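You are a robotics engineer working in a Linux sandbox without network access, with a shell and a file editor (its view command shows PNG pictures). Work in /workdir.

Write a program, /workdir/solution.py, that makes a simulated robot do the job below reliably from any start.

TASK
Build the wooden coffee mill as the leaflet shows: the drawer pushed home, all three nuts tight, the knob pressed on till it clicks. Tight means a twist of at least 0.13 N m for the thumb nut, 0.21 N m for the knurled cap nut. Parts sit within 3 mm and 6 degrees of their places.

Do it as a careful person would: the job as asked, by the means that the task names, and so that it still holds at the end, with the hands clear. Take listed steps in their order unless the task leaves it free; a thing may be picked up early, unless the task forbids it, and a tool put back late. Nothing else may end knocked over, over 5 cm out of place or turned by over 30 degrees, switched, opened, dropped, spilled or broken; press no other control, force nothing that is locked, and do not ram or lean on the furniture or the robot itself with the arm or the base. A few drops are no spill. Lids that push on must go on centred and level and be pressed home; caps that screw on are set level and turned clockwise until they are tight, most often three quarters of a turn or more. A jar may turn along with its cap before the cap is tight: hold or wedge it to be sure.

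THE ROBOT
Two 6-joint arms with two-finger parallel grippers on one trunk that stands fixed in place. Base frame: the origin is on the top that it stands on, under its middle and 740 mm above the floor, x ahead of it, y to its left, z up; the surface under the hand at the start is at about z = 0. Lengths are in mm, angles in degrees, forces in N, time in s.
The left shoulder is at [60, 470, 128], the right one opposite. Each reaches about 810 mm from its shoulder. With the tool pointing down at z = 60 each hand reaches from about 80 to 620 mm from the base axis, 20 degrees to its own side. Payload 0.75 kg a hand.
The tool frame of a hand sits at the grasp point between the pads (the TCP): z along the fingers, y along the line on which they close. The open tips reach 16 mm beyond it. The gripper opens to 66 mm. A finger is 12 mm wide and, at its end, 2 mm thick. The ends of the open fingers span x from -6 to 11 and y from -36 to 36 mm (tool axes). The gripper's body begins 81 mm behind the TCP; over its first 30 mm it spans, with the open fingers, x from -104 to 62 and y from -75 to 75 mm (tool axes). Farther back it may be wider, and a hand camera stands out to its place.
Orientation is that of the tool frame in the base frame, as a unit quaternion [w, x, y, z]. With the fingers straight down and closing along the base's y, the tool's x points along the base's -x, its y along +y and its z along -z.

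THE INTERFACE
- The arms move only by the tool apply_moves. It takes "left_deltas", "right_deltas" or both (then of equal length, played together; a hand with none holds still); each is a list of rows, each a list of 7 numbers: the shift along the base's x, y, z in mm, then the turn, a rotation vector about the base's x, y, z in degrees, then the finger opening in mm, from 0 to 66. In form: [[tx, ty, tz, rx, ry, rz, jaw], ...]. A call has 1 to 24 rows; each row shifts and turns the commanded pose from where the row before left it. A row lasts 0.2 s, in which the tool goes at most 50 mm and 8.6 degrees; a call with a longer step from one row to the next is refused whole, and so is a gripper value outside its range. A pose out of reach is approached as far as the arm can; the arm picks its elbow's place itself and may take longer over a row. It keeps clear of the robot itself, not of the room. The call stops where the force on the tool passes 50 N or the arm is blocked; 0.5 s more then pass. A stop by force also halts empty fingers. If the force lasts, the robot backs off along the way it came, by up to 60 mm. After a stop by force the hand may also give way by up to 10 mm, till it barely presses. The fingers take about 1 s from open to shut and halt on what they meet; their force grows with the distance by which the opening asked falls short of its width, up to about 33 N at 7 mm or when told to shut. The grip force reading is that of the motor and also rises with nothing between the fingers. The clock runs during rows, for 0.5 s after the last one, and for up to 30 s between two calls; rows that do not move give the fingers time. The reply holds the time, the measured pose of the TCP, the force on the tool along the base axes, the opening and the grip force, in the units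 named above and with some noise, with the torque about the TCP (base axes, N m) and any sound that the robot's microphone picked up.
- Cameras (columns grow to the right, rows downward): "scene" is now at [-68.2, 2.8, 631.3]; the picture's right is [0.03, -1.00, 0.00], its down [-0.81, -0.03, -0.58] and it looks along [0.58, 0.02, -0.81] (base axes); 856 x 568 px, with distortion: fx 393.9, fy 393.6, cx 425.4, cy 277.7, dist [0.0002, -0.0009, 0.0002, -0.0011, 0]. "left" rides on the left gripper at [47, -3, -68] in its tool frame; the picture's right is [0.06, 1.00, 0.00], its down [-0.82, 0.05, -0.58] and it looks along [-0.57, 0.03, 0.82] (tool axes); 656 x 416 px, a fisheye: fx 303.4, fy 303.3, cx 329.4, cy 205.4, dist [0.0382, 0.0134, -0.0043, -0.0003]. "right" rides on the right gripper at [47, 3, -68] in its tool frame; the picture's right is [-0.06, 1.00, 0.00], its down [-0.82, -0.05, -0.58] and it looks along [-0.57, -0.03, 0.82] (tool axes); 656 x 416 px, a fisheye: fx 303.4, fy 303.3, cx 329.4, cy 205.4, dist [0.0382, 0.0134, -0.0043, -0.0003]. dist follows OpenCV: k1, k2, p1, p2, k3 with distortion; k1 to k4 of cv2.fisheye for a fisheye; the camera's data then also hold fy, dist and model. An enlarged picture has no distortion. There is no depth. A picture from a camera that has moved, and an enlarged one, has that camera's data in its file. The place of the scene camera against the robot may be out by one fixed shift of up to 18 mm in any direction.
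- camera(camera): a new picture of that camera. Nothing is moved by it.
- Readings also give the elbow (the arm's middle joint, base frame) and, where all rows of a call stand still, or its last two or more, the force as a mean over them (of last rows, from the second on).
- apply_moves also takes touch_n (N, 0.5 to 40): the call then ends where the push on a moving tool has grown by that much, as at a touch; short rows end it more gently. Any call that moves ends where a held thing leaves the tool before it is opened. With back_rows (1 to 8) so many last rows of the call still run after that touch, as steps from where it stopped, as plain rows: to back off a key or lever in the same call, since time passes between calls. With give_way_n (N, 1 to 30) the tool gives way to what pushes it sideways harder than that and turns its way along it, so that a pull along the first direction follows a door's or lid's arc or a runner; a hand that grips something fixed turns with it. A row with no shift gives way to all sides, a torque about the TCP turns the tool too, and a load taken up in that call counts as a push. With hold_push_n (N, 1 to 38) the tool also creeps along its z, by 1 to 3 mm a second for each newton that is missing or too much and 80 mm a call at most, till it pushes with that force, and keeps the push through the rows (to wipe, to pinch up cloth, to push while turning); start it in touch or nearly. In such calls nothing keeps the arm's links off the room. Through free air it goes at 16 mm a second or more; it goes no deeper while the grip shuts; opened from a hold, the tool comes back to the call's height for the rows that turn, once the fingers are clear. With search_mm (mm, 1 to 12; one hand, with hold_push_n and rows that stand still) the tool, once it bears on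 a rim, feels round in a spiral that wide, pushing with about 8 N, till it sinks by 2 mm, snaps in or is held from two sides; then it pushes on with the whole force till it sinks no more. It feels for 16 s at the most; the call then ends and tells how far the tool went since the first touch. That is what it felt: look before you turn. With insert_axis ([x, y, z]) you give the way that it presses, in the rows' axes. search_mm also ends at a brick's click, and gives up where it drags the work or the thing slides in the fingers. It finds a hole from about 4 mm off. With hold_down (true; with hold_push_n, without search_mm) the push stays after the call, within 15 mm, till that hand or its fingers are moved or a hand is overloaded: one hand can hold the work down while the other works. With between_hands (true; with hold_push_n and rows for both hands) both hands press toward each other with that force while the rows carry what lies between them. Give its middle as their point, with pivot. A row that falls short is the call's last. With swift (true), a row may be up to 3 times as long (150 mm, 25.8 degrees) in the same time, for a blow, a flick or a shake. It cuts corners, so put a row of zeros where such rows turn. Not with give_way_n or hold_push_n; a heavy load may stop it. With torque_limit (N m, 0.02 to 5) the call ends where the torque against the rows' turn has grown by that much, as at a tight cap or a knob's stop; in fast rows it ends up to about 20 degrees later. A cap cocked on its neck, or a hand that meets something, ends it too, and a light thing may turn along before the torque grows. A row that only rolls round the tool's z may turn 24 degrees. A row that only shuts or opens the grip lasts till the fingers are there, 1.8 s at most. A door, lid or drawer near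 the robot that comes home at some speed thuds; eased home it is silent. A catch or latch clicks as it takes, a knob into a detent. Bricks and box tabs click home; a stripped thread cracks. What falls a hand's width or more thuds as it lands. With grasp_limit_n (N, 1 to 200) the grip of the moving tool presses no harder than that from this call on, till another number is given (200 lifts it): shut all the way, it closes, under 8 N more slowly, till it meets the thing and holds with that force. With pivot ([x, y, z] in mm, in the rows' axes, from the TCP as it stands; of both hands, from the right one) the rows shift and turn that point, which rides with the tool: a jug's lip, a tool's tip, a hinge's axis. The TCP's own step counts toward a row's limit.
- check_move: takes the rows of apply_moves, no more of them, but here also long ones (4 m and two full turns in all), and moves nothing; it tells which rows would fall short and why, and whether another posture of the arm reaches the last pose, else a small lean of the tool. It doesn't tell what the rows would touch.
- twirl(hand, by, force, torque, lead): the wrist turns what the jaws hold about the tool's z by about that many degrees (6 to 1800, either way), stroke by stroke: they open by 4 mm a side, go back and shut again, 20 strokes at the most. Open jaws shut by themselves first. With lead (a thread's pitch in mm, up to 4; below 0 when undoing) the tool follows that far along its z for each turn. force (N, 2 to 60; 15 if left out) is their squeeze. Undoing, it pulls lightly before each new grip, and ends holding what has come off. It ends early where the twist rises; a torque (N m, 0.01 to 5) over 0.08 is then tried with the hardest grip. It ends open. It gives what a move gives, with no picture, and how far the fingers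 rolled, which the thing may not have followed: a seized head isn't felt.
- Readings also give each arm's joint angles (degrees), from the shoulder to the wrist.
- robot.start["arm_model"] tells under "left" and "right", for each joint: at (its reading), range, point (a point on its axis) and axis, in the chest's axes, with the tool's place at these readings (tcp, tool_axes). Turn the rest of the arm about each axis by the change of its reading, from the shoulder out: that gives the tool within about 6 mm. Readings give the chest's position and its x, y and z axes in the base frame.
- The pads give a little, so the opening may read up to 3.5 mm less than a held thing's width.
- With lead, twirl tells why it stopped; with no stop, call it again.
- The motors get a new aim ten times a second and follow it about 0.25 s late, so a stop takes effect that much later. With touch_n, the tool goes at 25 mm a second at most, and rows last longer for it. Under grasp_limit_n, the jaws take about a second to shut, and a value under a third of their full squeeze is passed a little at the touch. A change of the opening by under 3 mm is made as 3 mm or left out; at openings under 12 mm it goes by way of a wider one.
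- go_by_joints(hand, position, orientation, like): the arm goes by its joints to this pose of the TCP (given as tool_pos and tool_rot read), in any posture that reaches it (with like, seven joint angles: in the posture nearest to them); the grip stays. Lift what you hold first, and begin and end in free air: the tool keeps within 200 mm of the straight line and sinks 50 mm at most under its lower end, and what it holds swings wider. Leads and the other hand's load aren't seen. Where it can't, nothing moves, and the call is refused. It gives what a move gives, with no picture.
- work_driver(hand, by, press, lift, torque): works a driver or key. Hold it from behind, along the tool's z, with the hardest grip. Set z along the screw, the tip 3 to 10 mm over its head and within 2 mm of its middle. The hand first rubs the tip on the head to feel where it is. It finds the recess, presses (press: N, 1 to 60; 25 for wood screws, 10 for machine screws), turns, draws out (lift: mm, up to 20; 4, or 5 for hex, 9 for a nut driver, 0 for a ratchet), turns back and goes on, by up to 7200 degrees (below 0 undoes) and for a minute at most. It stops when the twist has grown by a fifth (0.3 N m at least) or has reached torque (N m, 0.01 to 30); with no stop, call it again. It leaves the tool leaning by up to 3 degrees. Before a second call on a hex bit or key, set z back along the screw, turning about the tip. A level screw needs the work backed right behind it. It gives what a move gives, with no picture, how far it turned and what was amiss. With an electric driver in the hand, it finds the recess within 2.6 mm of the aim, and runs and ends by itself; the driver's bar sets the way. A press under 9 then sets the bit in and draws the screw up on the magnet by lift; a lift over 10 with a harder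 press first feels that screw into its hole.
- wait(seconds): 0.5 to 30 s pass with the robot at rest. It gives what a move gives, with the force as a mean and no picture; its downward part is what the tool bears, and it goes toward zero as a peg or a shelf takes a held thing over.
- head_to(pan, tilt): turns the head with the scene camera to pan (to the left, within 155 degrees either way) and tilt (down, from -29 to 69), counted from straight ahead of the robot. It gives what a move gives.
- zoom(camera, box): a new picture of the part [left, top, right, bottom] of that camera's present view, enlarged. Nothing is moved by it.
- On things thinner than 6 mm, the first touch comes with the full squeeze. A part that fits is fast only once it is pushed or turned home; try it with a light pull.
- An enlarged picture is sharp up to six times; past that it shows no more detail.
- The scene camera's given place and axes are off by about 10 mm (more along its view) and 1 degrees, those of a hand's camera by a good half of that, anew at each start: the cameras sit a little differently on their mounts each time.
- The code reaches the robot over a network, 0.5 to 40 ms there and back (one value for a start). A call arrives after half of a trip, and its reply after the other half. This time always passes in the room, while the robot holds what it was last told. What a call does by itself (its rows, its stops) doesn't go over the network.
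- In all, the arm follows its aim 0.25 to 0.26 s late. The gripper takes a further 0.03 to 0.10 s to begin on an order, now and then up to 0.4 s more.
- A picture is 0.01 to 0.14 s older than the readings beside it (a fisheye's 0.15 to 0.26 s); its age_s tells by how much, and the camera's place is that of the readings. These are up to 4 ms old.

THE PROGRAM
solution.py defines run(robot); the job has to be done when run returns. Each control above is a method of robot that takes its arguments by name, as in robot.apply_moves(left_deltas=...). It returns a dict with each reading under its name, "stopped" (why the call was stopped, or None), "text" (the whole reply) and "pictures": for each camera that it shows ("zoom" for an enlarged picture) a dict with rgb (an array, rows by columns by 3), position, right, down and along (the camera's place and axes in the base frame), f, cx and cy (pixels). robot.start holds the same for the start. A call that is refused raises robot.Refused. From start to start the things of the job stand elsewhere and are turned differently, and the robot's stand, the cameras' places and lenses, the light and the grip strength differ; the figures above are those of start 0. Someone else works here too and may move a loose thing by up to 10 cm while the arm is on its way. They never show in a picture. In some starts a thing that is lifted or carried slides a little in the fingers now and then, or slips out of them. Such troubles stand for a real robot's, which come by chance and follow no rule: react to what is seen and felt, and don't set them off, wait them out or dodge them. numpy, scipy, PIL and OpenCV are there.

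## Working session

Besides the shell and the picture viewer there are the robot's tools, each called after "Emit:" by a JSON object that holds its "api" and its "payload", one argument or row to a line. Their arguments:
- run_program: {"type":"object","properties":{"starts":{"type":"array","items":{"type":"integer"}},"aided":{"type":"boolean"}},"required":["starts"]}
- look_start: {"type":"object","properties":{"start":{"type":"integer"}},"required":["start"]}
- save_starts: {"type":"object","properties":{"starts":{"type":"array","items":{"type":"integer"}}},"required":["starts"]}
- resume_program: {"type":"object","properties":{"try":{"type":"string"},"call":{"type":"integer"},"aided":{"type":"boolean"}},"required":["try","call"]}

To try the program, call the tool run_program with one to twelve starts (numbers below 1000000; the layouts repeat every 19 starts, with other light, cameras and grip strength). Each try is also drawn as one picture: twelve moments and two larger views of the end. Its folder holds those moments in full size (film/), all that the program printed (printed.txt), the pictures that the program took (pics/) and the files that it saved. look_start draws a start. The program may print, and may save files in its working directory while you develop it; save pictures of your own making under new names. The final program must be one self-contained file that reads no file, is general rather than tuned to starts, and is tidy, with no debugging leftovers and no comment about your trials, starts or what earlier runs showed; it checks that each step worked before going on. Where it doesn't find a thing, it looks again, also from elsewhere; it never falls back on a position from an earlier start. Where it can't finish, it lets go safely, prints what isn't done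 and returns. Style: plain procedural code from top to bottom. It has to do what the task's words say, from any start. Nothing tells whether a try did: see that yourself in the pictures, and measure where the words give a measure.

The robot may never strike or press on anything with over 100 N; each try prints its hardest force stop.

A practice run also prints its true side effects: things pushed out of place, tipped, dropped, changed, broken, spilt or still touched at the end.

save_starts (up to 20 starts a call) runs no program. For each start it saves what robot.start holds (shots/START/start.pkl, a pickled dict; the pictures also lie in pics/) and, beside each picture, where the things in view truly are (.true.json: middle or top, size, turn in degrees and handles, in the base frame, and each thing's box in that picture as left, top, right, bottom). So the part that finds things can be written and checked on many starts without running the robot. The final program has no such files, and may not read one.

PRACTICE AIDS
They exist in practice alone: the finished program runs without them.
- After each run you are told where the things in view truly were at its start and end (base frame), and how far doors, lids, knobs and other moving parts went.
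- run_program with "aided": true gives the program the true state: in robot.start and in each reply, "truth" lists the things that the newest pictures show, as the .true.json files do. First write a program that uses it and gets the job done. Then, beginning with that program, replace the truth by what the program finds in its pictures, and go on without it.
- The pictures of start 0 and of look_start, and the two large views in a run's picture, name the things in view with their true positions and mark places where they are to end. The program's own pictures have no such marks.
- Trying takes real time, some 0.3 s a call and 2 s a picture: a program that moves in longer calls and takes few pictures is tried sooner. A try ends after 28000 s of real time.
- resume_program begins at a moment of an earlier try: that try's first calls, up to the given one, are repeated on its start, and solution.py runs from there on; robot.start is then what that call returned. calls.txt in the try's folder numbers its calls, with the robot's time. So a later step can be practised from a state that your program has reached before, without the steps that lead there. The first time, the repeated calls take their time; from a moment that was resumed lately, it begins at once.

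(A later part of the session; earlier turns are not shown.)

Emit:
{"api": "run_program", "payload": {
  "starts": [101,100,102,105,107,108,109,110,111,112,114,116],
  "aided": false
}}

```text
start 101: the program ran to its end; ended at 1674 s after 1021 calls; force stops 0; side effects: none; picture: runs/053_start101/film.png
truly, at the start (base frame, mm): mill case middle [310.0, 79.0, 74.0], turned -99.0 degrees; burr shaft middle [451.0, 13.0, 52.0], turned -21.0 degrees; ring burr middle [465.0, 257.0, 6.0], turned 146.0 degrees; mill hopper middle [439.0, 436.0, 21.0], turned -38.0 degrees; bearing bridge middle [209.0, 417.0, 1.0], turned -120.0 degrees; nylon collar middle [142.0, 247.0, 3.0], turned 34.0 degrees; notched wheel middle [409.0, -205.0, 1.0], turned -142.0 degrees; mill crank middle [118.0, -15.0, 9.0], turned 60.0 degrees; mill drawer middle [178.0, -325.0, 16.0], turned -65.0 degrees; thumb nut middle [226.0, 178.0, 3.0], turned 0.0 degrees; thumb nut middle [273.0, 261.0, 3.0], turned 9.0 degrees; knurled cap nut middle [394.0, -39.0, 6.0], turned 120.0 degrees; crank knob middle [319.0, -74.0, 10.0], turned 148.0 degrees; shaft block middle [401.0, 189.0, 4.0], turned -104.0 degrees; leaflet middle [607.0, 56.0, 129.0], turned -103.0 degrees
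truly, at the end (base frame, mm): mill case middle [307.0, 102.0, 74.0], turned -39.0 degrees; burr shaft middle [308.0, 102.0, 132.0], turned -47.0 degrees; ring burr middle [307.0, 102.0, 94.0], turned 140.0 degrees; mill hopper middle [308.0, 102.0, 101.0], turned 18.0 degrees; bearing bridge middle [307.0, 103.0, 137.0], turned 141.0 degrees; nylon collar middle [308.0, 103.0, 148.0], turned 51.0 degrees; notched wheel middle [308.0, 103.0, 159.0], turned -151.0 degrees; mill crank middle [345.0, 117.0, 177.0], turned 21.0 degrees; mill drawer middle [293.0, 83.0, 28.0], turned -39.0 degrees; thumb nut middle [346.0, 71.0, 148.0], turned -87.0 degrees; thumb nut middle [268.0, 134.0, 148.0], turned 120.0 degrees; knurled cap nut middle [308.0, 103.0, 188.0], turned -50.0 degrees; crank knob middle [383.0, 132.0, 192.0], turned 23.0 degrees; shaft block middle [401.0, 189.0, 4.0], turned -104.0 degrees
Trying again, as the fingers do not get round the drawer.
Trying again, as the bridge slipped from the fingers.
Trying again, as the crank is not where it was.
The mill is built.

start 100: the program ran to its end; ended at 1763 s after 1037 calls; force stops 0; side effects: none; picture: runs/053_start100/film.png
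truly, at the start (base frame, mm): mill case middle [253.0, 22.0, 72.0], turned -92.0 degrees; burr shaft middle [385.0, -27.0, 50.0], turned -30.0 degrees; ring burr middle [180.0, 262.0, 4.0], turned -159.0 degrees; mill hopper middle [310.0, 262.0, 19.0], turned -118.0 degrees; bearing bridge middle [362.0, 335.0, -1.0], turned -12.0 degrees; nylon collar middle [107.0, -90.0, 1.0], turned 6.0 degrees; notched wheel middle [307.0, -210.0, -1.0], turned -23.0 degrees; mill crank middle [132.0, -171.0, 7.0], turned 124.0 degrees; mill drawer middle [210.0, -282.0, 14.0], turned 174.0 degrees; thumb nut middle [149.0, 347.0, 1.0], turned -84.0 degrees; thumb nut middle [349.0, 125.0, 1.0], turned 92.0 degrees; knurled cap nut middle [389.0, -350.0, 4.0], turned -66.0 degrees; crank knob middle [327.0, -313.0, 8.0], turned 160.0 degrees; shaft block middle [401.0, 99.0, 21.0], turned -101.0 degrees; leaflet middle [581.0, -139.0, 127.0], turned -106.0 degrees
truly, at the end (base frame, mm): mill case middle [184.0, 43.0, 72.0], turned 9.0 degrees; burr shaft middle [184.0, 43.0, 130.0], turned 0.0 degrees; ring burr middle [184.0, 43.0, 92.0], turned -171.0 degrees; mill hopper middle [184.0, 43.0, 99.0], turned -64.0 degrees; bearing bridge middle [184.0, 43.0, 135.0], turned 9.0 degrees; nylon collar middle [184.0, 43.0, 146.0], turned 14.0 degrees; notched wheel middle [184.0, 43.0, 157.0], turned 37.0 degrees; mill crank middle [199.0, 80.0, 175.0], turned 69.0 degrees; mill drawer middle [189.0, 20.0, 26.0], turned 9.0 degrees; thumb nut middle [233.0, 51.0, 146.0], turned -69.0 degrees; thumb nut middle [135.0, 35.0, 146.0], turned 157.0 degrees; knurled cap nut middle [184.0, 43.0, 185.0], turned -55.0 degrees; crank knob middle [213.0, 117.0, 191.0], turned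 -123.0 degrees; shaft block middle [401.0, 99.0, 21.0], turned -101.0 degrees
Trying again, as the crank is not where it was.
The mill is built.

start 102: the program ran to its end; ended at 2849 s after 1258 calls; force stops 0; side effects: none; picture: runs/053_start102/film.png
truly, at the start (base frame, mm): mill case middle [350.0, -44.0, 71.0], turned -98.0 degrees; burr shaft middle [391.0, 167.0, 49.0], turned -159.0 degrees; ring burr middle [432.0, 455.0, 3.0], turned 6.0 degrees; mill hopper middle [427.0, 353.0, 18.0], turned 29.0 degrees; bearing bridge middle [94.0, 228.0, -2.0], turned 80.0 degrees; nylon collar middle [242.0, 44.0, 0.0], turned -44.0 degrees; notched wheel middle [162.0, 77.0, -2.0], turned 102.0 degrees; mill crank middle [341.0, -186.0, 6.0], turned 12.0 degrees; mill drawer middle [158.0, -294.0, 13.0], turned 102.0 degrees; thumb nut middle [488.0, 238.0, 0.0], turned 30.0 degrees; thumb nut middle [610.0, 177.0, 0.0], turned -162.0 degrees; knurled cap nut middle [130.0, -22.0, 3.0], turned 128.0 degrees; crank knob middle [291.0, 166.0, 7.0], turned 106.0 degrees; leaflet middle [637.0, -112.0, 126.0], turned -104.0 degrees; shaft block middle [459.0, 145.0, 1.0], turned -94.0 degrees
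truly, at the end (base frame, mm): mill case middle [261.0, -59.0, 71.0], turned -70.0 degrees; burr shaft middle [261.0, -59.0, 130.0], turned 161.0 degrees; ring burr middle [261.0, -59.0, 91.0], turned -70.0 degrees; mill hopper middle [261.0, -59.0, 98.0], turned 156.0 degrees; bearing bridge middle [261.0, -59.0, 134.0], turned 109.0 degrees; nylon collar middle [261.0, -59.0, 146.0], turned -111.0 degrees; notched wheel middle [261.0, -59.0, 157.0], turned 143.0 degrees; mill crank middle [301.0, -66.0, 174.0], turned -10.0 degrees; mill drawer middle [238.0, -66.0, 25.0], turned -70.0 degrees; thumb nut middle [278.0, -106.0, 146.0], turned -82.0 degrees; thumb nut middle [244.0, -11.0, 146.0], turned -84.0 degrees; knurled cap nut middle [262.0, -59.0, 185.0], turned 29.0 degrees; crank knob middle [341.0, -73.0, 190.0], turned -116.0 degrees; shaft block middle [459.0, 145.0, 1.0], turned -94.0 degrees
The mill is built.

start 105: the program ran to its end; ended at 1502 s after 913 calls; force stops 0; side effects: none; picture: runs/053_start105/film.png
truly, at the start (base frame, mm): mill case middle [193.0, -47.0, 76.0], turned 76.0 degrees; burr shaft middle [232.0, 91.0, 54.0], turned 86.0 degrees; ring burr middle [426.0, -20.0, 7.0], turned -87.0 degrees; mill hopper middle [380.0, 266.0, 23.0], turned 154.0 degrees; bearing bridge middle [102.0, 219.0, 3.0], turned 105.0 degrees; nylon collar middle [344.0, -29.0, 4.0], turned -71.0 degrees; notched wheel middle [300.0, 104.0, 2.0], turned 150.0 degrees; mill crank middle [322.0, -252.0, 10.0], turned -165.0 degrees; mill drawer middle [171.0, -256.0, 18.0], turned -106.0 degrees; thumb nut middle [353.0, 23.0, 4.0], turned -173.0 degrees; thumb nut middle [215.0, 183.0, 4.0], turned -17.0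 degrees; knurled cap nut middle [511.0, -290.0, 7.0], turned 146.0 degrees; crank knob middle [285.0, -335.0, 12.0], turned -141.0 degrees; shaft block middle [392.0, 105.0, 25.0], turned -88.0 degrees; leaflet middle [583.0, -27.0, 130.0], turned -84.0 degrees
truly, at the end (base frame, mm): mill case middle [158.0, -28.0, 76.0], turned 60.0 degrees; burr shaft middle [158.0, -29.0, 134.0], turned 53.0 degrees; ring burr middle [158.0, -28.0, 95.0], turned -120.0 degrees; mill hopper middle [158.0, -29.0, 103.0], turned -111.0 degrees; bearing bridge middle [158.0, -29.0, 139.0], turned 60.0 degrees; nylon collar middle [158.0, -29.0, 150.0], turned -54.0 degrees; notched wheel middle [158.0, -29.0, 161.0], turned 148.0 degrees; mill crank middle [138.0, 5.0, 179.0], turned 121.0 degrees; mill drawer middle [179.0, -40.0, 30.0], turned 60.0 degrees; thumb nut middle [133.0, -72.0, 150.0], turned -24.0 degrees; thumb nut middle [182.0, 15.0, 150.0], turned 83.0 degrees; knurled cap nut middle [158.0, -29.0, 189.0], turned 35.0 degrees; crank knob middle [117.0, 40.0, 195.0], turned 111.0 degrees; shaft block middle [392.0, 105.0, 25.0], turned -88.0 degrees
The mill is built.

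start 107: the program ran to its end; ended at 1883 s after 1044 calls; force stops 0; side effects: none; picture: runs/053_start107/film.png
truly, at the start (base frame, mm): mill case middle [255.0, 41.0, 77.0], turned -100.0 degrees; burr shaft middle [376.0, 171.0, 55.0], turned 175.0 degrees; ring burr middle [93.0, 135.0, 9.0], turned -148.0 degrees; mill hopper middle [270.0, 284.0, 24.0], turned 121.0 degrees; bearing bridge middle [155.0, 230.0, 4.0], turned -94.0 degrees; nylon collar middle [395.0, 102.0, 6.0], turned -12.0 degrees; notched wheel middle [404.0, 5.0, 4.0], turned -167.0 degrees; mill crank middle [254.0, -190.0, 12.0], turned 124.0 degrees; mill drawer middle [281.0, -327.0, 19.0], turned 104.0 degrees; thumb nut middle [7.0, 104.0, 6.0], turned -145.0 degrees; thumb nut middle [135.0, 337.0, 6.0], turned 28.0 degrees; knurled cap nut middle [56.0, 65.0, 9.0], turned -58.0 degrees; crank knob middle [413.0, -171.0, 13.0], turned 92.0 degrees; shaft block middle [314.0, 186.0, 7.0], turned -87.0 degrees; leaflet middle [538.0, 116.0, 132.0], turned -84.0 degrees
truly, at the end (base frame, mm): mill case middle [200.0, 48.0, 77.0], turned -28.0 degrees; burr shaft middle [201.0, 49.0, 135.0], turned 144.0 degrees; ring burr middle [201.0, 48.0, 97.0], turned 152.0 degrees; mill hopper middle [201.0, 48.0, 104.0], turned -19.0 degrees; bearing bridge middle [201.0, 48.0, 140.0], turned -28.0 degrees; nylon collar middle [201.0, 48.0, 152.0], turned -38.0 degrees; notched wheel middle [201.0, 48.0, 163.0], turned 140.0 degrees; mill crank middle [234.0, 70.0, 181.0], turned 32.0 degrees; mill drawer middle [190.0, 27.0, 31.0], turned -28.0 degrees; thumb nut middle [156.0, 72.0, 152.0], turned -77.0 degrees; thumb nut middle [245.0, 25.0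, 152.0], turned -136.0 degrees; knurled cap nut middle [201.0, 48.0, 191.0], turned 98.0 degrees; crank knob middle [268.0, 91.0, 196.0], turned 52.0 degrees; shaft block middle [314.0, 186.0, 7.0], turned -87.0 degrees
The mill is built.

start 108: the program ran to its end; ended at 1925 s after 1126 calls; force stops 0; side effects: none; picture: runs/053_start108/film.png
truly, at the start (base frame, mm): mill case middle [351.0, -136.0, 72.0], turned -98.0 degrees; burr shaft middle [157.0, -209.0, 49.0], turned -136.0 degrees; ring burr middle [479.0, -179.0, 3.0], turned 106.0 degrees; mill hopper middle [458.0, 65.0, 19.0], turned -11.0 degrees; bearing bridge middle [168.0, -1.0, -1.0], turned -20.0 degrees; nylon collar middle [364.0, -37.0, 0.0], turned 113.0 degrees; notched wheel middle [219.0, -76.0, -2.0], turned -93.0 degrees; mill crank middle [330.0, -311.0, 6.0], turned -166.0 degrees; mill drawer middle [253.0, -463.0, 14.0], turned 54.0 degrees; thumb nut middle [254.0, 112.0, 0.0], turned -112.0 degrees; thumb nut middle [267.0, 49.0, 0.0], turned 172.0 degrees; knurled cap nut middle [427.0, -359.0, 3.0], turned 146.0 degrees; crank knob middle [488.0, -98.0, 8.0], turned 33.0 degrees; shaft block middle [436.0, -17.0, 2.0], turned -96.0 degrees; leaflet middle [651.0, -95.0, 126.0], turned -101.0 degrees
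truly, at the end (base frame, mm): mill case middle [309.0, -138.0, 72.0], turned -116.0 degrees; burr shaft middle [309.0, -138.0, 130.0], turned 176.0 degrees; ring burr middle [309.0, -138.0, 91.0], turned 63.0 degrees; mill hopper middle [309.0, -138.0, 99.0], turned 105.0 degrees; bearing bridge middle [309.0, -138.0, 134.0], turned 64.0 degrees; nylon collar middle [309.0, -138.0, 146.0], turned 113.0 degrees; notched wheel middle [309.0, -138.0, 157.0], turned 170.0 degrees; mill crank middle [332.0, -170.0, 175.0], turned -55.0 degrees; mill drawer middle [288.0, -127.0, 26.0], turned -116.0 degrees; thumb nut middle [287.0, -183.0, 146.0], turned -27.0 degrees; thumb nut middle [331.0, -93.0, 146.0], turned -90.0 degrees; knurled cap nut middle [309.0, -138.0, 185.0], turned -50.0 degrees; crank knob middle [355.0, -204.0, 191.0], turned -52.0 degrees
Trying again, as the shaft is not home.
Trying again, as the shaft is not home.
Trying again, as the thumb nut 2 slipped from the fingers.
The mill is built.

start 109: the program ran to its end; ended at 1588 s after 967 calls; force stops 0; side effects: none; picture: runs/053_start109/film.png
truly, at the start (base frame, mm): mill case middle [214.0, 66.0, 72.0], turned -75.0 degrees; burr shaft middle [98.0, -50.0, 49.0], turned 147.0 degrees; ring burr middle [118.0, 252.0, 3.0], turned -175.0 degrees; mill hopper middle [257.0, 430.0, 19.0], turned 29.0 degrees; bearing bridge middle [3.0, 295.0, -1.0], turned -108.0 degrees; nylon collar middle [194.0, -265.0, 0.0], turned -140.0 degrees; notched wheel middle [225.0, -68.0, -2.0], turned 125.0 degrees; mill crank middle [308.0, -78.0, 6.0], turned 123.0 degrees; mill drawer middle [70.0, -158.0, 14.0], turned -102.0 degrees; thumb nut middle [163.0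, 184.0, 0.0], turned -161.0 degrees; thumb nut middle [210.0, 268.0, 0.0], turned 146.0 degrees; knurled cap nut middle [344.0, -230.0, 3.0], turned 150.0 degrees; crank knob middle [102.0, 168.0, 8.0], turned 176.0 degrees; shaft block middle [285.0, 201.0, 2.0], turned -79.0 degrees
truly, at the end (base frame, mm): mill case middle [218.0, 63.0, 72.0], turned -6.0 degrees; burr shaft middle [218.0, 62.0, 130.0], turned 113.0 degrees; ring burr middle [218.0, 62.0, 91.0], turned -7.0 degrees; mill hopper middle [218.0, 62.0, 99.0], turned 70.0 degrees; bearing bridge middle [218.0, 62.0, 135.0], turned -6.0 degrees; nylon collar middle [218.0, 62.0, 146.0], turned -153.0 degrees; notched wheel middle [218.0, 62.0, 157.0], turned 60.0 degrees; mill crank middle [241.0, 94.0, 175.0], turned 53.0 degrees; mill drawer middle [215.0, 39.0, 26.0], turned -6.0 degrees; thumb nut middle [268.0, 57.0, 146.0], turned -160.0 degrees; thumb nut middle [168.0, 68.0, 146.0], turned -161.0 degrees; knurled cap nut middle [218.0, 62.0, 185.0], turned -76.0 degrees; crank knob middle [265.0, 127.0, 191.0], turned 38.0 degrees; shaft block middle [285.0, 201.0, 2.0], turned -79.0 degrees; leaflet middle [522.0, 135.0, 126.0], turned -73.0 degrees
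Trying again, as the cap nut is not where it was.
The mill is built.

start 110: the program ran to its end; ended at 1713 s after 1030 calls; force stops 0; side effects: none; picture: runs/053_start110/film.png
truly, at the start (base frame, mm): mill case middle [234.0, -46.0, 78.0], turned -93.0 degrees; burr shaft middle [302.0, -158.0, 55.0], turned 27.0 degrees; ring burr middle [77.0, -91.0, 9.0], turned 90.0 degrees; mill hopper middle [74.0, 251.0, 25.0], turned -30.0 degrees; bearing bridge middle [239.0, 129.0, 5.0], turned 86.0 degrees; nylon collar middle [78.0, -161.0, 6.0], turned -110.0 degrees; notched wheel middle [242.0, -216.0, 4.0], turned 0.0 degrees; mill crank middle [362.0, -224.0, 12.0], turned -108.0 degrees; mill drawer middle [218.0, -424.0, 20.0], turned 36.0 degrees; thumb nut middle [189.0, 84.0, 6.0], turned -65.0 degrees; thumb nut middle [395.0, 368.0, 6.0], turned -85.0 degrees; knurled cap nut middle [396.0, -11.0, 9.0], turned -1.0 degrees; crank knob middle [138.0, -190.0, 14.0], turned -149.0 degrees; shaft block middle [376.0, 87.0, 8.0], turned -91.0 degrees; leaflet middle [560.0, -111.0, 132.0], turned -78.0 degrees
truly, at the end (base frame, mm): mill case middle [212.0, -43.0, 78.0], turned -60.0 degrees; burr shaft middle [213.0, -43.0, 136.0], turned 52.0 degrees; ring burr middle [212.0, -43.0, 97.0], turned 121.0 degrees; mill hopper middle [213.0, -43.0, 105.0], turned -116.0 degrees; bearing bridge middle [213.0, -43.0, 141.0], turned 119.0 degrees; nylon collar middle [213.0, -43.0, 152.0], turned -65.0 degrees; notched wheel middle [213.0, -43.0, 163.0], turned -40.0 degrees; mill crank middle [253.0, -43.0, 181.0], turned 1.0 degrees; mill drawer middle [192.0, -55.0, 32.0], turned -60.0 degrees; thumb nut middle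 [237.0, -86.0, 152.0], turned 22.0 degrees; thumb nut middle [188.0, 1.0, 152.0], turned -34.0 degrees; knurled cap nut middle [214.0, -43.0, 191.0], turned -73.0 degrees; crank knob middle [294.0, -42.0, 196.0], turned -2.0 degrees; shaft block middle [376.0, 87.0, 8.0], turned -91.0 degrees
Trying again, as the ring slipped from the fingers.
Trying again, as the collar is not where it was.
The mill is built.

start 111: the program ran to its end; ended at 106 s after 50 calls; force stops 0; side effects: none; picture: runs/053_start111/film.png
truly, at the start (base frame, mm): mill case middle [355.0, 43.0, 69.0], turned 166.0 degrees; burr shaft middle [202.0, 132.0, 47.0], turned 45.0 degrees; ring burr middle [224.0, 380.0, 1.0], turned 76.0 degrees; mill hopper middle [339.0, 373.0, 16.0], turned 13.0 degrees; bearing bridge middle [123.0, 278.0, -4.0], turned 164.0 degrees; nylon collar middle [312.0, -103.0, -2.0], turned -41.0 degrees; notched wheel middle [317.0, -211.0, -4.0], turned 7.0 degrees; mill crank middle [394.0, -115.0, 4.0], turned 86.0 degrees; mill drawer middle [530.0, -255.0, 11.0], turned -4.0 degrees; thumb nut middle [250.0, 170.0, -2.0], turned 70.0 degrees; thumb nut middle [483.0, 349.0, -2.0], turned -139.0 degrees; knurled cap nut middle [247.0, -59.0, 1.0], turned -133.0 degrees; crank knob middle [249.0, -164.0, 5.0], turned -136.0 degrees; shaft block middle [395.0, 181.0, -1.0], turned -85.0 degrees; leaflet middle [608.0, 91.0, 124.0], turned -73.0 degrees
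truly, at the end (base frame, mm): mill case middle [355.0, 43.0, 69.0], turned 166.0 degrees; burr shaft middle [202.0, 132.0, 47.0], turned 45.0 degrees; ring burr middle [224.0, 380.0, 1.0], turned 76.0 degrees; mill hopper middle [339.0, 373.0, 16.0], turned 13.0 degrees; bearing bridge middle [123.0, 278.0, -4.0], turned 164.0 degrees; nylon collar middle [312.0, -103.0, -2.0], turned -41.0 degrees; notched wheel middle [317.0, -211.0, -4.0], turned 7.0 degrees; mill crank middle [394.0, -115.0, 4.0], turned 86.0 degrees; mill drawer middle [530.0, -255.0, 11.0], turned -4.0 degrees; thumb nut middle [250.0, 170.0, -2.0], turned 70.0 degrees; thumb nut middle [483.0, 349.0, -2.0], turned -139.0 degrees; knurled cap nut middle [247.0, -59.0, 1.0], turned -133.0 degrees; crank knob middle [249.0, -164.0, 5.0], turned -136.0 degrees; shaft block middle [395.0, 181.0, -1.0], turned -85.0 degrees
Stopped: the right hand does not get to see the case. Not done: drawer, shaft, ring, hopper, bridge, thumb nut 1, thumb nut 2, collar, wheel, crank, cap nut, knob

start 112: the program ran to its end; ended at 1487 s after 881 calls; force stops 0; side effects: none; picture: runs/053_start112/film.png
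truly, at the start (base frame, mm): mill case middle [345.0, -25.0, 76.0], turned 62.0 degrees; burr shaft middle [172.0, 90.0, 54.0], turned 42.0 degrees; ring burr middle [279.0, 339.0, 8.0], turned 73.0 degrees; mill hopper middle [401.0, 260.0, 23.0], turned -106.0 degrees; bearing bridge middle [216.0, 202.0, 3.0], turned -14.0 degrees; nylon collar middle [469.0, -267.0, 5.0], turned -15.0 degrees; notched wheel middle [209.0, -154.0, 3.0], turned 166.0 degrees; mill crank middle [166.0, -30.0, 11.0], turned 94.0 degrees; mill drawer middle [232.0, -324.0, 18.0], turned 54.0 degrees; thumb nut middle [343.0, 168.0, 5.0], turned 81.0 degrees; thumb nut middle [564.0, 324.0, 5.0], turned 154.0 degrees; knurled cap nut middle [447.0, -166.0, 8.0], turned -48.0 degrees; crank knob middle [390.0, -170.0, 12.0], turned 95.0 degrees; shaft block middle [426.0, 153.0, 6.0], turned 90.0 degrees; leaflet middle [632.0, -92.0, 131.0], turned -85.0 degrees
truly, at the end (base frame, mm): mill case middle [167.0, -44.0, 76.0], turned 87.0 degrees; burr shaft middle [168.0, -45.0, 135.0], turned 19.0 degrees; ring burr middle [168.0, -44.0, 96.0], turned 86.0 degrees; mill hopper middle [167.0, -45.0, 103.0], turned -114.0 degrees; bearing bridge middle [167.0, -45.0, 139.0], turned -93.0 degrees; nylon collar middle [167.0, -45.0, 151.0], turned 27.0 degrees; notched wheel middle [167.0, -45.0, 162.0], turned 13.0 degrees; mill crank middle [134.0, -24.0, 180.0], turned 148.0 degrees; mill drawer middle [192.0, -45.0, 30.0], turned 87.0 degrees; thumb nut middle [165.0, -94.0, 151.0], turned -176.0 degrees; thumb nut middle [170.0, 6.0, 151.0], turned -143.0 degrees; knurled cap nut middle [168.0, -45.0, 190.0], turned 78.0 degrees; crank knob middle [100.0, -2.0, 195.0],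 turned 28.0 degrees; shaft block middle [426.0, 153.0, 6.0], turned 90.0 degrees
Trying again, as the hopper is not where it was.
The mill is built.

start 114: the program ran to its end; ended at 1689 s after 980 calls; force stops 0; side effects: none; picture: runs/053_start114/film.png
truly, at the start (base frame, mm): mill case middle [362.0, -84.0, 78.0], turned 114.0 degrees; burr shaft middle [281.0, 112.0, 56.0], turned 138.0 degrees; ring burr middle [194.0, 269.0, 9.0], turned 91.0 degrees; mill hopper middle [511.0, 220.0, 25.0], turned -118.0 degrees; bearing bridge middle [380.0, 194.0, 5.0], turned 107.0 degrees; nylon collar middle [343.0, -358.0, 6.0], turned -111.0 degrees; notched wheel middle [197.0, 53.0, 4.0], turned 173.0 degrees; mill crank middle [176.0, -228.0, 12.0], turned 77.0 degrees; mill drawer middle [504.0, -402.0, 20.0], turned -108.0 degrees; thumb nut middle [388.0, 295.0, 6.0], turned 55.0 degrees; thumb nut middle [515.0, -85.0, 6.0], turned -132.0 degrees; knurled cap nut middle [487.0, -142.0, 9.0], turned 137.0 degrees; crank knob middle [273.0, 50.0, 14.0], turned 156.0 degrees; shaft block middle [452.0, 60.0, 8.0], turned -92.0 degrees; leaflet middle [660.0, -91.0, 132.0], turned -93.0 degrees
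truly, at the end (base frame, mm): mill case middle [170.0, -43.0, 78.0], turned 87.0 degrees; burr shaft middle [170.0, -43.0, 136.0], turned 140.0 degrees; ring burr middle [170.0, -43.0, 97.0], turned 87.0 degrees; mill hopper middle [170.0, -43.0, 105.0], turned 63.0 degrees; bearing bridge middle [170.0, -43.0, 141.0], turned 88.0 degrees; nylon collar middle [170.0, -43.0, 152.0], turned -56.0 degrees; notched wheel middle [170.0, -43.0, 163.0], turned -110.0 degrees; mill crank middle [137.0, -21.0, 181.0], turned 147.0 degrees; mill drawer middle [194.0, -43.0, 32.0], turned 88.0 degrees; thumb nut middle [168.0, -92.0, 152.0], turned 155.0 degrees; thumb nut middle [172.0, 7.0, 152.0], turned 10.0 degrees; knurled cap nut middle [170.0, -43.0, 191.0], turned -37.0 degrees; crank knob middle [103.0, 1.0, 197.0], turned 135.0 degrees
Trying again, as the fingers did not shut on the thumb nut 2.
The mill is built.

start 116: the program ran to its end; ended at 1493 s after 919 calls; force stops 0; side effects: none; picture: runs/053_start116/film.png
truly, at the start (base frame, mm): mill case middle [353.0, 4.0, 73.0], turned -104.0 degrees; burr shaft middle [165.0, 131.0, 50.0], turned -166.0 degrees; ring burr middle [410.0, 223.0, 4.0], turned 71.0 degrees; mill hopper middle [357.0, 414.0, 20.0], turned 90.0 degrees; bearing bridge middle [154.0, -39.0, 0.0], turned 97.0 degrees; nylon collar middle [210.0, 58.0, 1.0], turned -100.0 degrees; notched wheel middle [513.0, 77.0, -1.0], turned -146.0 degrees; mill crank middle [339.0, -300.0, 7.0], turned 158.0 degrees; mill drawer middle [103.0, -203.0, 15.0], turned -112.0 degrees; thumb nut middle [534.0, 230.0, 1.0], turned 40.0 degrees; thumb nut middle [348.0, 243.0, 1.0], turned -163.0 degrees; knurled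 cap nut middle [534.0, -91.0, 4.0], turned -149.0 degrees; crank knob middle [231.0, -362.0, 9.0], turned -105.0 degrees; shaft block middle [431.0, 150.0, 3.0], turned -88.0 degrees; leaflet middle [671.0, 9.0, 127.0], turned -89.0 degrees
truly, at the end (base frame, mm): mill case middle [300.0, 115.0, 73.0], turned -14.0 degrees; burr shaft middle [300.0, 116.0, 131.0], turned 157.0 degrees; ring burr middle [300.0, 115.0, 92.0], turned -14.0 degrees; mill hopper middle [300.0, 115.0, 100.0], turned -45.0 degrees; bearing bridge middle [300.0, 115.0, 136.0], turned 165.0 degrees; nylon collar middle [300.0, 115.0, 147.0], turned -61.0 degrees; notched wheel middle [300.0, 116.0, 158.0], turned 175.0 degrees; mill crank middle [328.0, 144.0, 176.0], turned 45.0 degrees; mill drawer middle [293.0, 92.0, 27.0], turned -14.0 degrees; thumb nut middle [251.0, 128.0, 147.0], turned 156.0 degrees; thumb nut middle [348.0, 103.0, 147.0], turned -77.0 degrees; knurled cap nut middle [300.0, 116.0, 186.0], turned 69.0 degrees; crank knob middle [356.0, 173.0, 191.0], turned 15.0 degrees; shaft block middle [431.0, 150.0, 3.0], turned -88.0 degrees
The mill is built.
```

```bash
cd /workdir; cut -c1-170 runs/053_start111/calls.txt; ls runs/053_start111/pics | grep png | tr '\n' ' '; sed -n 1,128p src/h_zfind.py
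```

```text
1 0.9 s zoom
2 1.6 s zoom
3 2.4 s go_by_joints
4 3.1 s go_by_joints
5 5.5 s apply_moves
6 9.0 s apply_moves
7 10.0 s head_to
8 10.0 s camera
9 10.4 s zoom
10 14.0 s head_to
11 14.0 s camera
12 17.0 s head_to
13 17.0 s camera
14 20.6 s head_to
15 20.6 s camera
16 25.0 s head_to
17 25.0 s camera
18 30.0 s head_to
19 30.0 s camera
20 34.4 s apply_moves
21 34.4 s zoom
22 38.4 s apply_moves
23 38.4 s zoom
24 43.6 s apply_moves
25 43.7 s zoom
26 47.1 s apply_moves
27 47.1 s zoom
28 51.8 s apply_moves
29 51.8 s zoom
30 58.1 s apply_moves
31 59.0 s apply_moves
32 59.0 s zoom
33 64.0 s apply_moves
34 64.0 s zoom
35 68.1 s apply_moves
36 72.5 s apply_moves
37 72.5 s zoom
38 78.6 s apply_moves
39 78.6 s zoom
40 82.8 s apply_moves
41 82.8 s zoom
42 88.9 s apply_moves
43 88.9 s zoom
44 94.3 s apply_moves
45 94.3 s zoom
46 97.2 s apply_moves
47 97.2 s zoom
48 101.6 s apply_moves
49 101.6 s zoom
50 106.3 s apply_moves
000_left.png 000_right.png 000_scene.png 001_zoom.png 002_zoom.png 009_scene.png 010_zoom.png 012_scene.png 014_scene.png 016_scene.png 018_scene.png 020_scene.png 022_zoom.png 025_zoom.png 028_zoom.png 030_zoom.png 033_zoom.png 037_zoom.png 040_zoom.png 044_zoom.png 047_zoom.png 049_zoom.png 052_zoom.png 055_zoom.png 057_zoom.png 060_zoom.png # ---------------------------------------------------------------- finding things on the table
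# A tint is a colour against the table's, in logarithms: how bright, how much redder than green, greener than blue.

BARE, IRON, STEEL = (-0.1, 0, 0), (-1.45, 0.04, 0.04), (-0.35, 0, 0.02)
TINTS = {'case': IRON, 'drawer': (-0.9, 0.37, 0.43), 'hopper': (-1.2, -0.5, 0.3), 'bridge': IRON, 'crank': IRON,
         'wheel': (-1.2, 1.1, 0.4), 'collar': (-0.8, -0.35, -0.45), 'thumb nut': (-0.7, 0.2, 0.95),
         'knob': (-0.95, 0.3, 0.25), 'ring': STEEL, 'shaft': STEEL, 'block': (-0.2, 0.07, 0.28), 'cap nut': STEEL}
RESTS = {'case': [0], 'drawer': [0, 90, 180, 270], 'hopper': [0, 75, 180], 'bridge': [0, 90], 'crank': [0, 90, 270, 180],
         'knob': [83, 0, 180, 135], 'ring': [0, 90, 180], 'shaft': [0, 96], 'cap nut': [0, 90, 180, 114, 148],
         'thumb nut': [0, 90], 'collar': [0, 90], 'wheel': [0, 90], 'block': [0, 90]}  # the tilts at which things can lie
PLATES = [box(-185, 185, y - 120, y + 120, 0, 3, spacing=30) for y in (-470, 470)]  # dark, under the arms
PANS = (0, 70, -70, 140, -140)
CELL = 2.5
GRID = np.stack(np.meshgrid(np.arange(-500, 800, CELL), np.arange(-700, 700, CELL), 0.0), -1)[:, :, 0]

# How dark the leaflet is, from 0 to 9, in squares of 15 mm: twenty rows from its top down.
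INK = """
0445445443345554246330000000 1222233221231122221222100021 2000342001530002220023300052 0010000100000100011200014300
0286200443000310034421048800 0799501554002551145543048720 0688403853002431255455354551 1012011111120111333334432221
3000221001530004420015410021 0032000100000000000000001200 0043000241010420003810004200 0355200454023210030300015410
0343100443025453145421024310 1011111010113223122343112100 4000333001600000400111113000 0000000000000046200003889300
0021000170000078500003979300 0021010050000399800003979400 1134321220000398600002787300 2343123111111113111111121111
"""


def free_pixels(view, plates=PLATES):
    """Where the picture shows neither the robot nor a thing that is already known."""
    covered = np.zeros(view['rgb'].shape[:2], np.uint8)
    hands = [body for hand in HANDS for body in placed(hand_solids(reading(hand, 'finger_gap')), tool_now(hand))]
    for body in solids_around() + ROBOT + plates + hands:
        dots = all_dots([body])
        dots = dots[carry(inv(view['at']), dots)[:, 2] > 25]
        if len(dots):
            cv2.fillConvexPoly(covered, cv2.convexHull(project(view, dots).astype(np.int32)), 1)
    return cv2.dilate(covered, np.ones((7, 7), np.uint8)) == 0


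def on_grid(view, image, height):
    """The image as it would lie on a level at this height; zero where the view doesn't reach."""
    pixels = project(view, GRID + height * Z)
    return sample(image.astype(np.float32), pixels) * in_frame(view, pixels)


def soft(image, width):
    return cv2.GaussianBlur(image, (0, 0), width)


def cells_in(outline):
    mask = np.zeros(GRID.shape[:2], np.uint8)
    return cv2.fillConvexPoly(mask, cv2.convexHull(((outline - GRID[0, 0, :2]) / CELL).astype(np.int32)), 1) > 0


def likeness(tints, tint):
    return np.exp(-0.5 * (((tints - tint) / [0.45, *[0.06 + 0.25 * size(tint[1:])] * 2]) ** 2).sum(-1))


def chart(view):
    """What a view shows of the table: its free pixels, their tints and slopes, and the cells that lie on the table."""
    free = free_pixels(view)
    bare = (on_grid(view, free, 0) > 0.9) & cells_in(state['table'])
    if bare.sum() < 300:
        return None
    logs = np.log(view['rgb'].astype(np.float32) + 12)
    red, green, blue = np.moveaxis(logs - np.median(sample(logs, project(view, GRID[bare])), 0), -1, 0)
    tints = np.dstack([(red + green + blue) / 3, red - green, green - blue])
    slopes = np.array([cv2.Sobel(soft(logs, 1.0), cv2.CV_32F, dx, 1 - dx) / 8 for dx in (1, 0)])
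    slopes /= np.sqrt((slopes ** 2).sum((0, 3)) + 0.05 ** 2)[..., None]
    patches = ndimage.label(on_grid(view, likeness(tints, BARE) * ((slopes ** 2).sum((0, 3)) < 0.3), 0) > 0.3)[0]
    top = bare | np.isin(patches, patches[bare & (patches > 0)])
    top = cells_in(GRID[top, :2]) & (from_shoulders(GRID).min(0) < 660)
    if place_of('leaflet') is not None:
        top &= carry(inv(place_of('leaflet')), GRID)[..., 1] < 80
    return free, tints, slopes, top


def likely_spots(view, kind):
    """Places where the view shows a patch of this kind's tint and size, with edges all round and table beyond."""
    charted, dots = chart(view), all_dots(SHAPES[kind])
    if charted is None:
        return []
    free, tints, slopes, top = charted
    height, width = dots[:, 2].max() / 2, np.ptp(dots, axis=0)[:2].max() / 3 / CELL
    xx, yy, xy = (soft(on_grid(view, (slopes[i] * slopes[j]).sum(-1) * free, height), width)
                  for i, j in ((0, 0), (1, 1), (0, 1)))
    table, seen = (soft(on_grid(view, image * free, height), 2 * width + 6) for image in (likeness(tints, BARE), 1))
    score = soft(on_grid(view, likeness(tints, TINTS[kind]) * free, height), width) * (table / (seen + 0.05)) ** 2
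    score *= np.sqrt(np.abs(xx + yy - 0.9 * np.hypot(xx - yy, 2 * xy))) * (0.15 + 0.85 * top)
    score *= from_shoulders(GRID).min(0) < 740
    peaks = (score == ndimage.maximum_filter(score, int(2 * width) + 9)) & (score > max(0.004, 0.2 * score.max()))
    return sorted(zip(score[peaks], GRID[peaks]), key=lambda peak: -peak[0])[:5]


def on_spot(kind, poses, spot):
    """The poses shifted so that a thing of this kind touches the table, with its middle over the spot."""
    poses = np.array(poses)
    dots = carry(poses, all_dots(SHAPES[kind]))
    poses[:, :2, 3] += spot[:2] - (dots.min(1) + dots.max(1))[:, :2] / 2
    poses[:, 2, 3] -= dots[..., 2].min(1)
    return poses


def rests(kind, spot, tilt):
    """The poses in which a thing of this kind rests on the spot at this tilt."""
    T, dots = pose(turn=tilt * LENGTHWISE.get(kind, -Y)), all_dots(SHAPES[kind])
    if tilt and kind in ('bridge', 'crank'):
        T = max((pose(turn=slope * Y) @ T for slope in range(-9, 10)), key=lambda at: carry(at, dots - dots.mean(0))[:, 2].min())
    length = size(np.ptp(carry(T, dots), axis=0)[:2])
    yaws = FACETS.get(kind, [0])
    if tilt % 180 or kind in PERIOD:
        yaws = np.arange(0, 360 if tilt % 180 else PERIOD[kind], np.clip(800 / length, 5, 10 if kind in FACETS else 20))
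    return on_spot(kind, [flat(0, 0, 0, yaw) @ T for yaw in yaws], spot)


def outlined_spots(view, kind):
    """Places where the view shows the edges of such a thing standing upright, whatever its colour and surroundings."""
    unknown, found = free_pixels(view, []).astype(np.float32), []
    spots = GRID[::32, ::32].reshape(-1, 3)
    for spot in spots[in_frame(view, project(view, spots)) & (from_shoulders(spots).min(0) < 700)]:
        for score, at, _ in shifts_that_fit(SHAPES[kind], rests(kind, spot, 0)[0], view, 45, [], True):
            pixels = project(view, carry(at, all_dots(SHAPES[kind])))
            found.append((score * (sample(unknown, pixels) * in_frame(view, pixels)).mean(), at[:3, 3] * [1, 1, 0]))
    for _ in range(3):
        if found:
            best = max(found, key=lambda entry: entry[0])
            found = [entry for entry in found if size(entry[1] - best[1]) > 20]
            yield best
```

```bash
cd /workdir && sed -n 146,320p src/h_zfind.py; cat mont.py
```

```text
    return found[inner].sum() >= 0.35 * inner.sum()


def fit_at(view, kind, spot, spread=ON_TABLE):
    """Enlarges the view on a spot and fits a thing of this kind there, in the ways that it can lie.

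    Returns how sure the best fit is, its pose, and how sure the next best is.
    """
    dots, free, others = all_dots(SHAPES[kind]), free_pixels(view, []).astype(np.float32), solids_around() + ROBOT
    within, fits = 8 + 0.3 * np.ptp(dots, axis=0).max(), []
    ways = [rests(kind, spot, tilt) for tilt in RESTS[kind]]
    close = zoom_in(view, carry(np.concatenate(ways), dots[::10]).reshape(-1, 3), within + 5)
    for poses in ways:
        if on_knurls(kind, poses[0]):
            at = surest(fit_near(SHAPES[kind], some, close, within, ON_KNURLS, others) for some in np.split(poses, 4))[0]
            at, share = fit_near(SHAPES[kind], spun(at, FACETS[kind]), close, 3, ON_KNURLS, others)
        else:
            at, share = fit_near(SHAPES[kind], poses, close, within, spread, others)
        if kind == 'drawer' and not shows_hollow(at, close):
            share /= 2
        pixels = project(view, carry(at, dots))
        unknown = min(1.0, (sample(free, pixels) * in_frame(view, pixels)).mean() / 0.7)
        afloat = carry(at, dots)[:, 2].min() / (4 * spread[2])
        fits.append((share * unknown / (1 + afloat ** 2) * (0.75 if fits else 1), at))
        if fits[-1][0] > SURE:
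            break
    fits.sort(key=lambda fit: -fit[0])
    return *fits[0], fits[1][0] if len(fits) > 1 else 0.0


def fit_leaflet(view):
    """The upright pose at which the leaflet's ink matches the picture best, and how well, up to 1."""
    sheet = np.stack(np.meshgrid(np.arange(-202.5, 203, 15), np.arange(284.5, -1, -15), 0.0), -1).reshape(-1, 3)
    ink = np.array([float(digit) for digit in INK if digit.isdigit()])
    sheet, dark = carry(SHAPES['leaflet'][0]['at'], sheet), -soft(view['tone'].mean(2), 3)

    def match(places, step):
        poses = np.tile(np.eye(4), (len(places), 1, 1))
        poses[:, :3, :3], poses[:, :2, 3] = euler('Z', [places[:, 2]]), places[:, :2]
        pixels = project(view, carry(poses, sheet[::step]))
        seen, values = in_frame(view, pixels), sample(dark, pixels)
        values = (values - (values * seen).sum(1, keepdims=True) / (seen.sum(1, keepdims=True) + 1e-9)) * seen
        return unit(values) @ unit(ink[::step] - ink[::step].mean())

    spots = GRID[::5, ::5].reshape(-1, 3)
    spots = spots[in_frame(view, project(view, spots)) & (np.linalg.norm(spots, axis=1) < 850)]
    places = [np.c_[spots[:, :2], bearing(spots.T) - 90 + turn] for turn in range(-45, 46, 6)]
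    scores = np.concatenate([match(some, 5) for some in places])
    steps = np.stack(np.meshgrid(*[np.arange(-2, 3)] * 3), -1).reshape(-1, 3) * [3, 3, 1.5]
    places = (np.vstack(places)[np.argsort(-scores)[:30], None] + steps).reshape(-1, 3)
    scores = match(places, 1)
    x, y, yaw = places[scores.argmax()]
    return flat(x, y, 0, yaw), scores.max()


def head_view(pan):
    for hand in HANDS:
        park(hand)
    ask('head_to', pan=pan, tilt=64)
    view = as_view(ask('camera', camera='scene')['pictures']['scene'])
    return dict(view, camera='scene', at=view['at'] @ state['head'])


def correct_head(view, seen, true):
    """Takes the head's camera to sit so that what it saw at one pose is at the other."""
    state['head'] = state['head'] @ inv(view['at']) @ true @ inv(seen) @ view['at']
    view['at'] = true @ inv(seen) @ view['at']


def find_case():
    for pan in PANS:
        view = head_view(pan)
        for _, spot in likely_spots(view, 'case'):
            share, at, _ = fit_at(view, 'case', spot, (30, 30, 30, 3, 3, 20))
            if share > ENOUGH:
                note_place('case', at=flat(*at[:2, 3], 0, yaw_of(at)))
                correct_head(view, at, place_of('case'))
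                return view
    raise Failed('the case is nowhere to be seen')


def find_leaflet():
    best = 0.5
    for pan in PANS:
        at, match = fit_leaflet(head_view(pan))
        if match > best:
            best = match
            note_place('leaflet', at=at)
        if best > 0.75:
            return


def vantage_views(near):
    """One view of the table after another: from the head, and from the hands, beginning near this point."""
    yield head_view(0)
    yield from map(hand_view, lookouts(near, 260, 2))
    yield from map(head_view, PANS[1:])
    spots = table_spots(-60)
    while len(spots):
        near = spots[np.linalg.norm(spots - near, axis=1).argmin()]
        spots = spots[np.linalg.norm(spots - near, axis=1) > 220]
        yield from map(hand_view, lookouts(near, 260, 1))


def look_closer(name, point):
    if min(distance(body, carry(inv(body['at']), point)) for body in solids_around() + ROBOT + walls()) < 3:
        return
    needed, found = ENOUGH if name in LENGTHWISE else FAIR, None  # long, straight edges are easily mistaken
    for hand in lookouts(point, 200, 2, (15, 0, 30)):
        share, at, rival = fit_at(hand_view(hand), things[name]['kind'], point)
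        if share > needed:
            found = at
        if share < needed / 2 or share > max(needed, 1.45 * rival):
            break
    if found is not None:
        note_place(name, at=found)


def search_view(view, names, spotter, trusted):
    """Seeks these things in one view. What it leaves in doubt, a hand goes to look at."""
    doubts = []
    for name in missing(names):
        kind, guesses = things[name]['kind'], []
        for score, spot in spotter(view, kind):
            share, at, _ = fit_at(view, kind, spot)
            if share > SURE and trusted:
                note_place(name, at=at)
                break
            if share > 0.05:
                guesses.append((score * share, share, name, carry(at, all_dots(SHAPES[kind]).mean(0))))
        doubts += sorted(guesses, key=lambda guess: -guess[0])[:2]
    for _, _, name, point in sorted(doubts, key=lambda doubt: -doubt[1]):
        if missing([name]):
            look_closer(name, point)


def search(names, near, untouched=False):
    """Finds these things on the table: by their tints, or failing that by their outlines.

    How a thing lies after a mishap shows only from close by.
    """
    for spotter in (likely_spots, outlined_spots):
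        for number, view in enumerate(vantage_views(near)):
            search_view(view, names, spotter, untouched and number == 0 or view['camera'] in HANDS)
            if not missing(names) or number > 1 and not missing(SEATS):
                return
    raise Lost(f'the {missing(names)[0]} is nowhere to be seen')


def survey():
    """Finds everything on the table, and calibrates the cameras and the arms on the way."""
    names = sorted([*SEATS, 'block'], key=lambda name: list(TINTS).index(name.rstrip(' 12')))
    things.update({name: dict(kind=name.rstrip(' 12')) for name in ['case', 'leaflet', *names]})
    for hand in HANDS:
        calibrate_mount(hand, state['robot'].start['pictures'][hand])
    for hand in HANDS:
        relax(hand)
    learn_table()
    view = find_case()
    find_leaflet()
    first = place_of('case')
    calibrate_arms()
    case = place_of('case')
    correct_head(view, min(spun(first, (0, 180)), key=lambda at: abs(gap(at, case)[5])), case)
    find_leaflet()
    learn_table()
    search(names, case[:3, 3] + 120 * unit(case[:3, 3]), untouched=True)
    learn_table()
import sys
from PIL import Image, ImageDraw
def mont(files,out,cols=3,w=None,crop=None):
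    ims=[Image.open(f).convert('RGB') for f in files]
    if crop: ims=[i.crop(crop) for i in ims]
    if w: ims=[i.resize((w,int(i.height*w/i.width)),Image.LANCZOS) for i in ims]
    W=max(i.width for i in ims);H=max(i.height for i in ims)
    rows=(len(ims)+cols-1)//cols
    M=Image.new('RGB',(W*cols,H*rows))
    for k,i in enumerate(ims):
        ImageDraw.Draw(i).text((3,3),'/'.join(files[k].split('/')[-3:]).replace('/pics','').replace('.png',''),fill=(255,255,0))
        M.paste(i,((k%cols)*W,(k//cols)*H))
    M.save(out)
if __name__=='__main__':
    mont(sys.argv[4:],sys.argv[1],int(sys.argv[2]),int(sys.argv[3]) or None)
```

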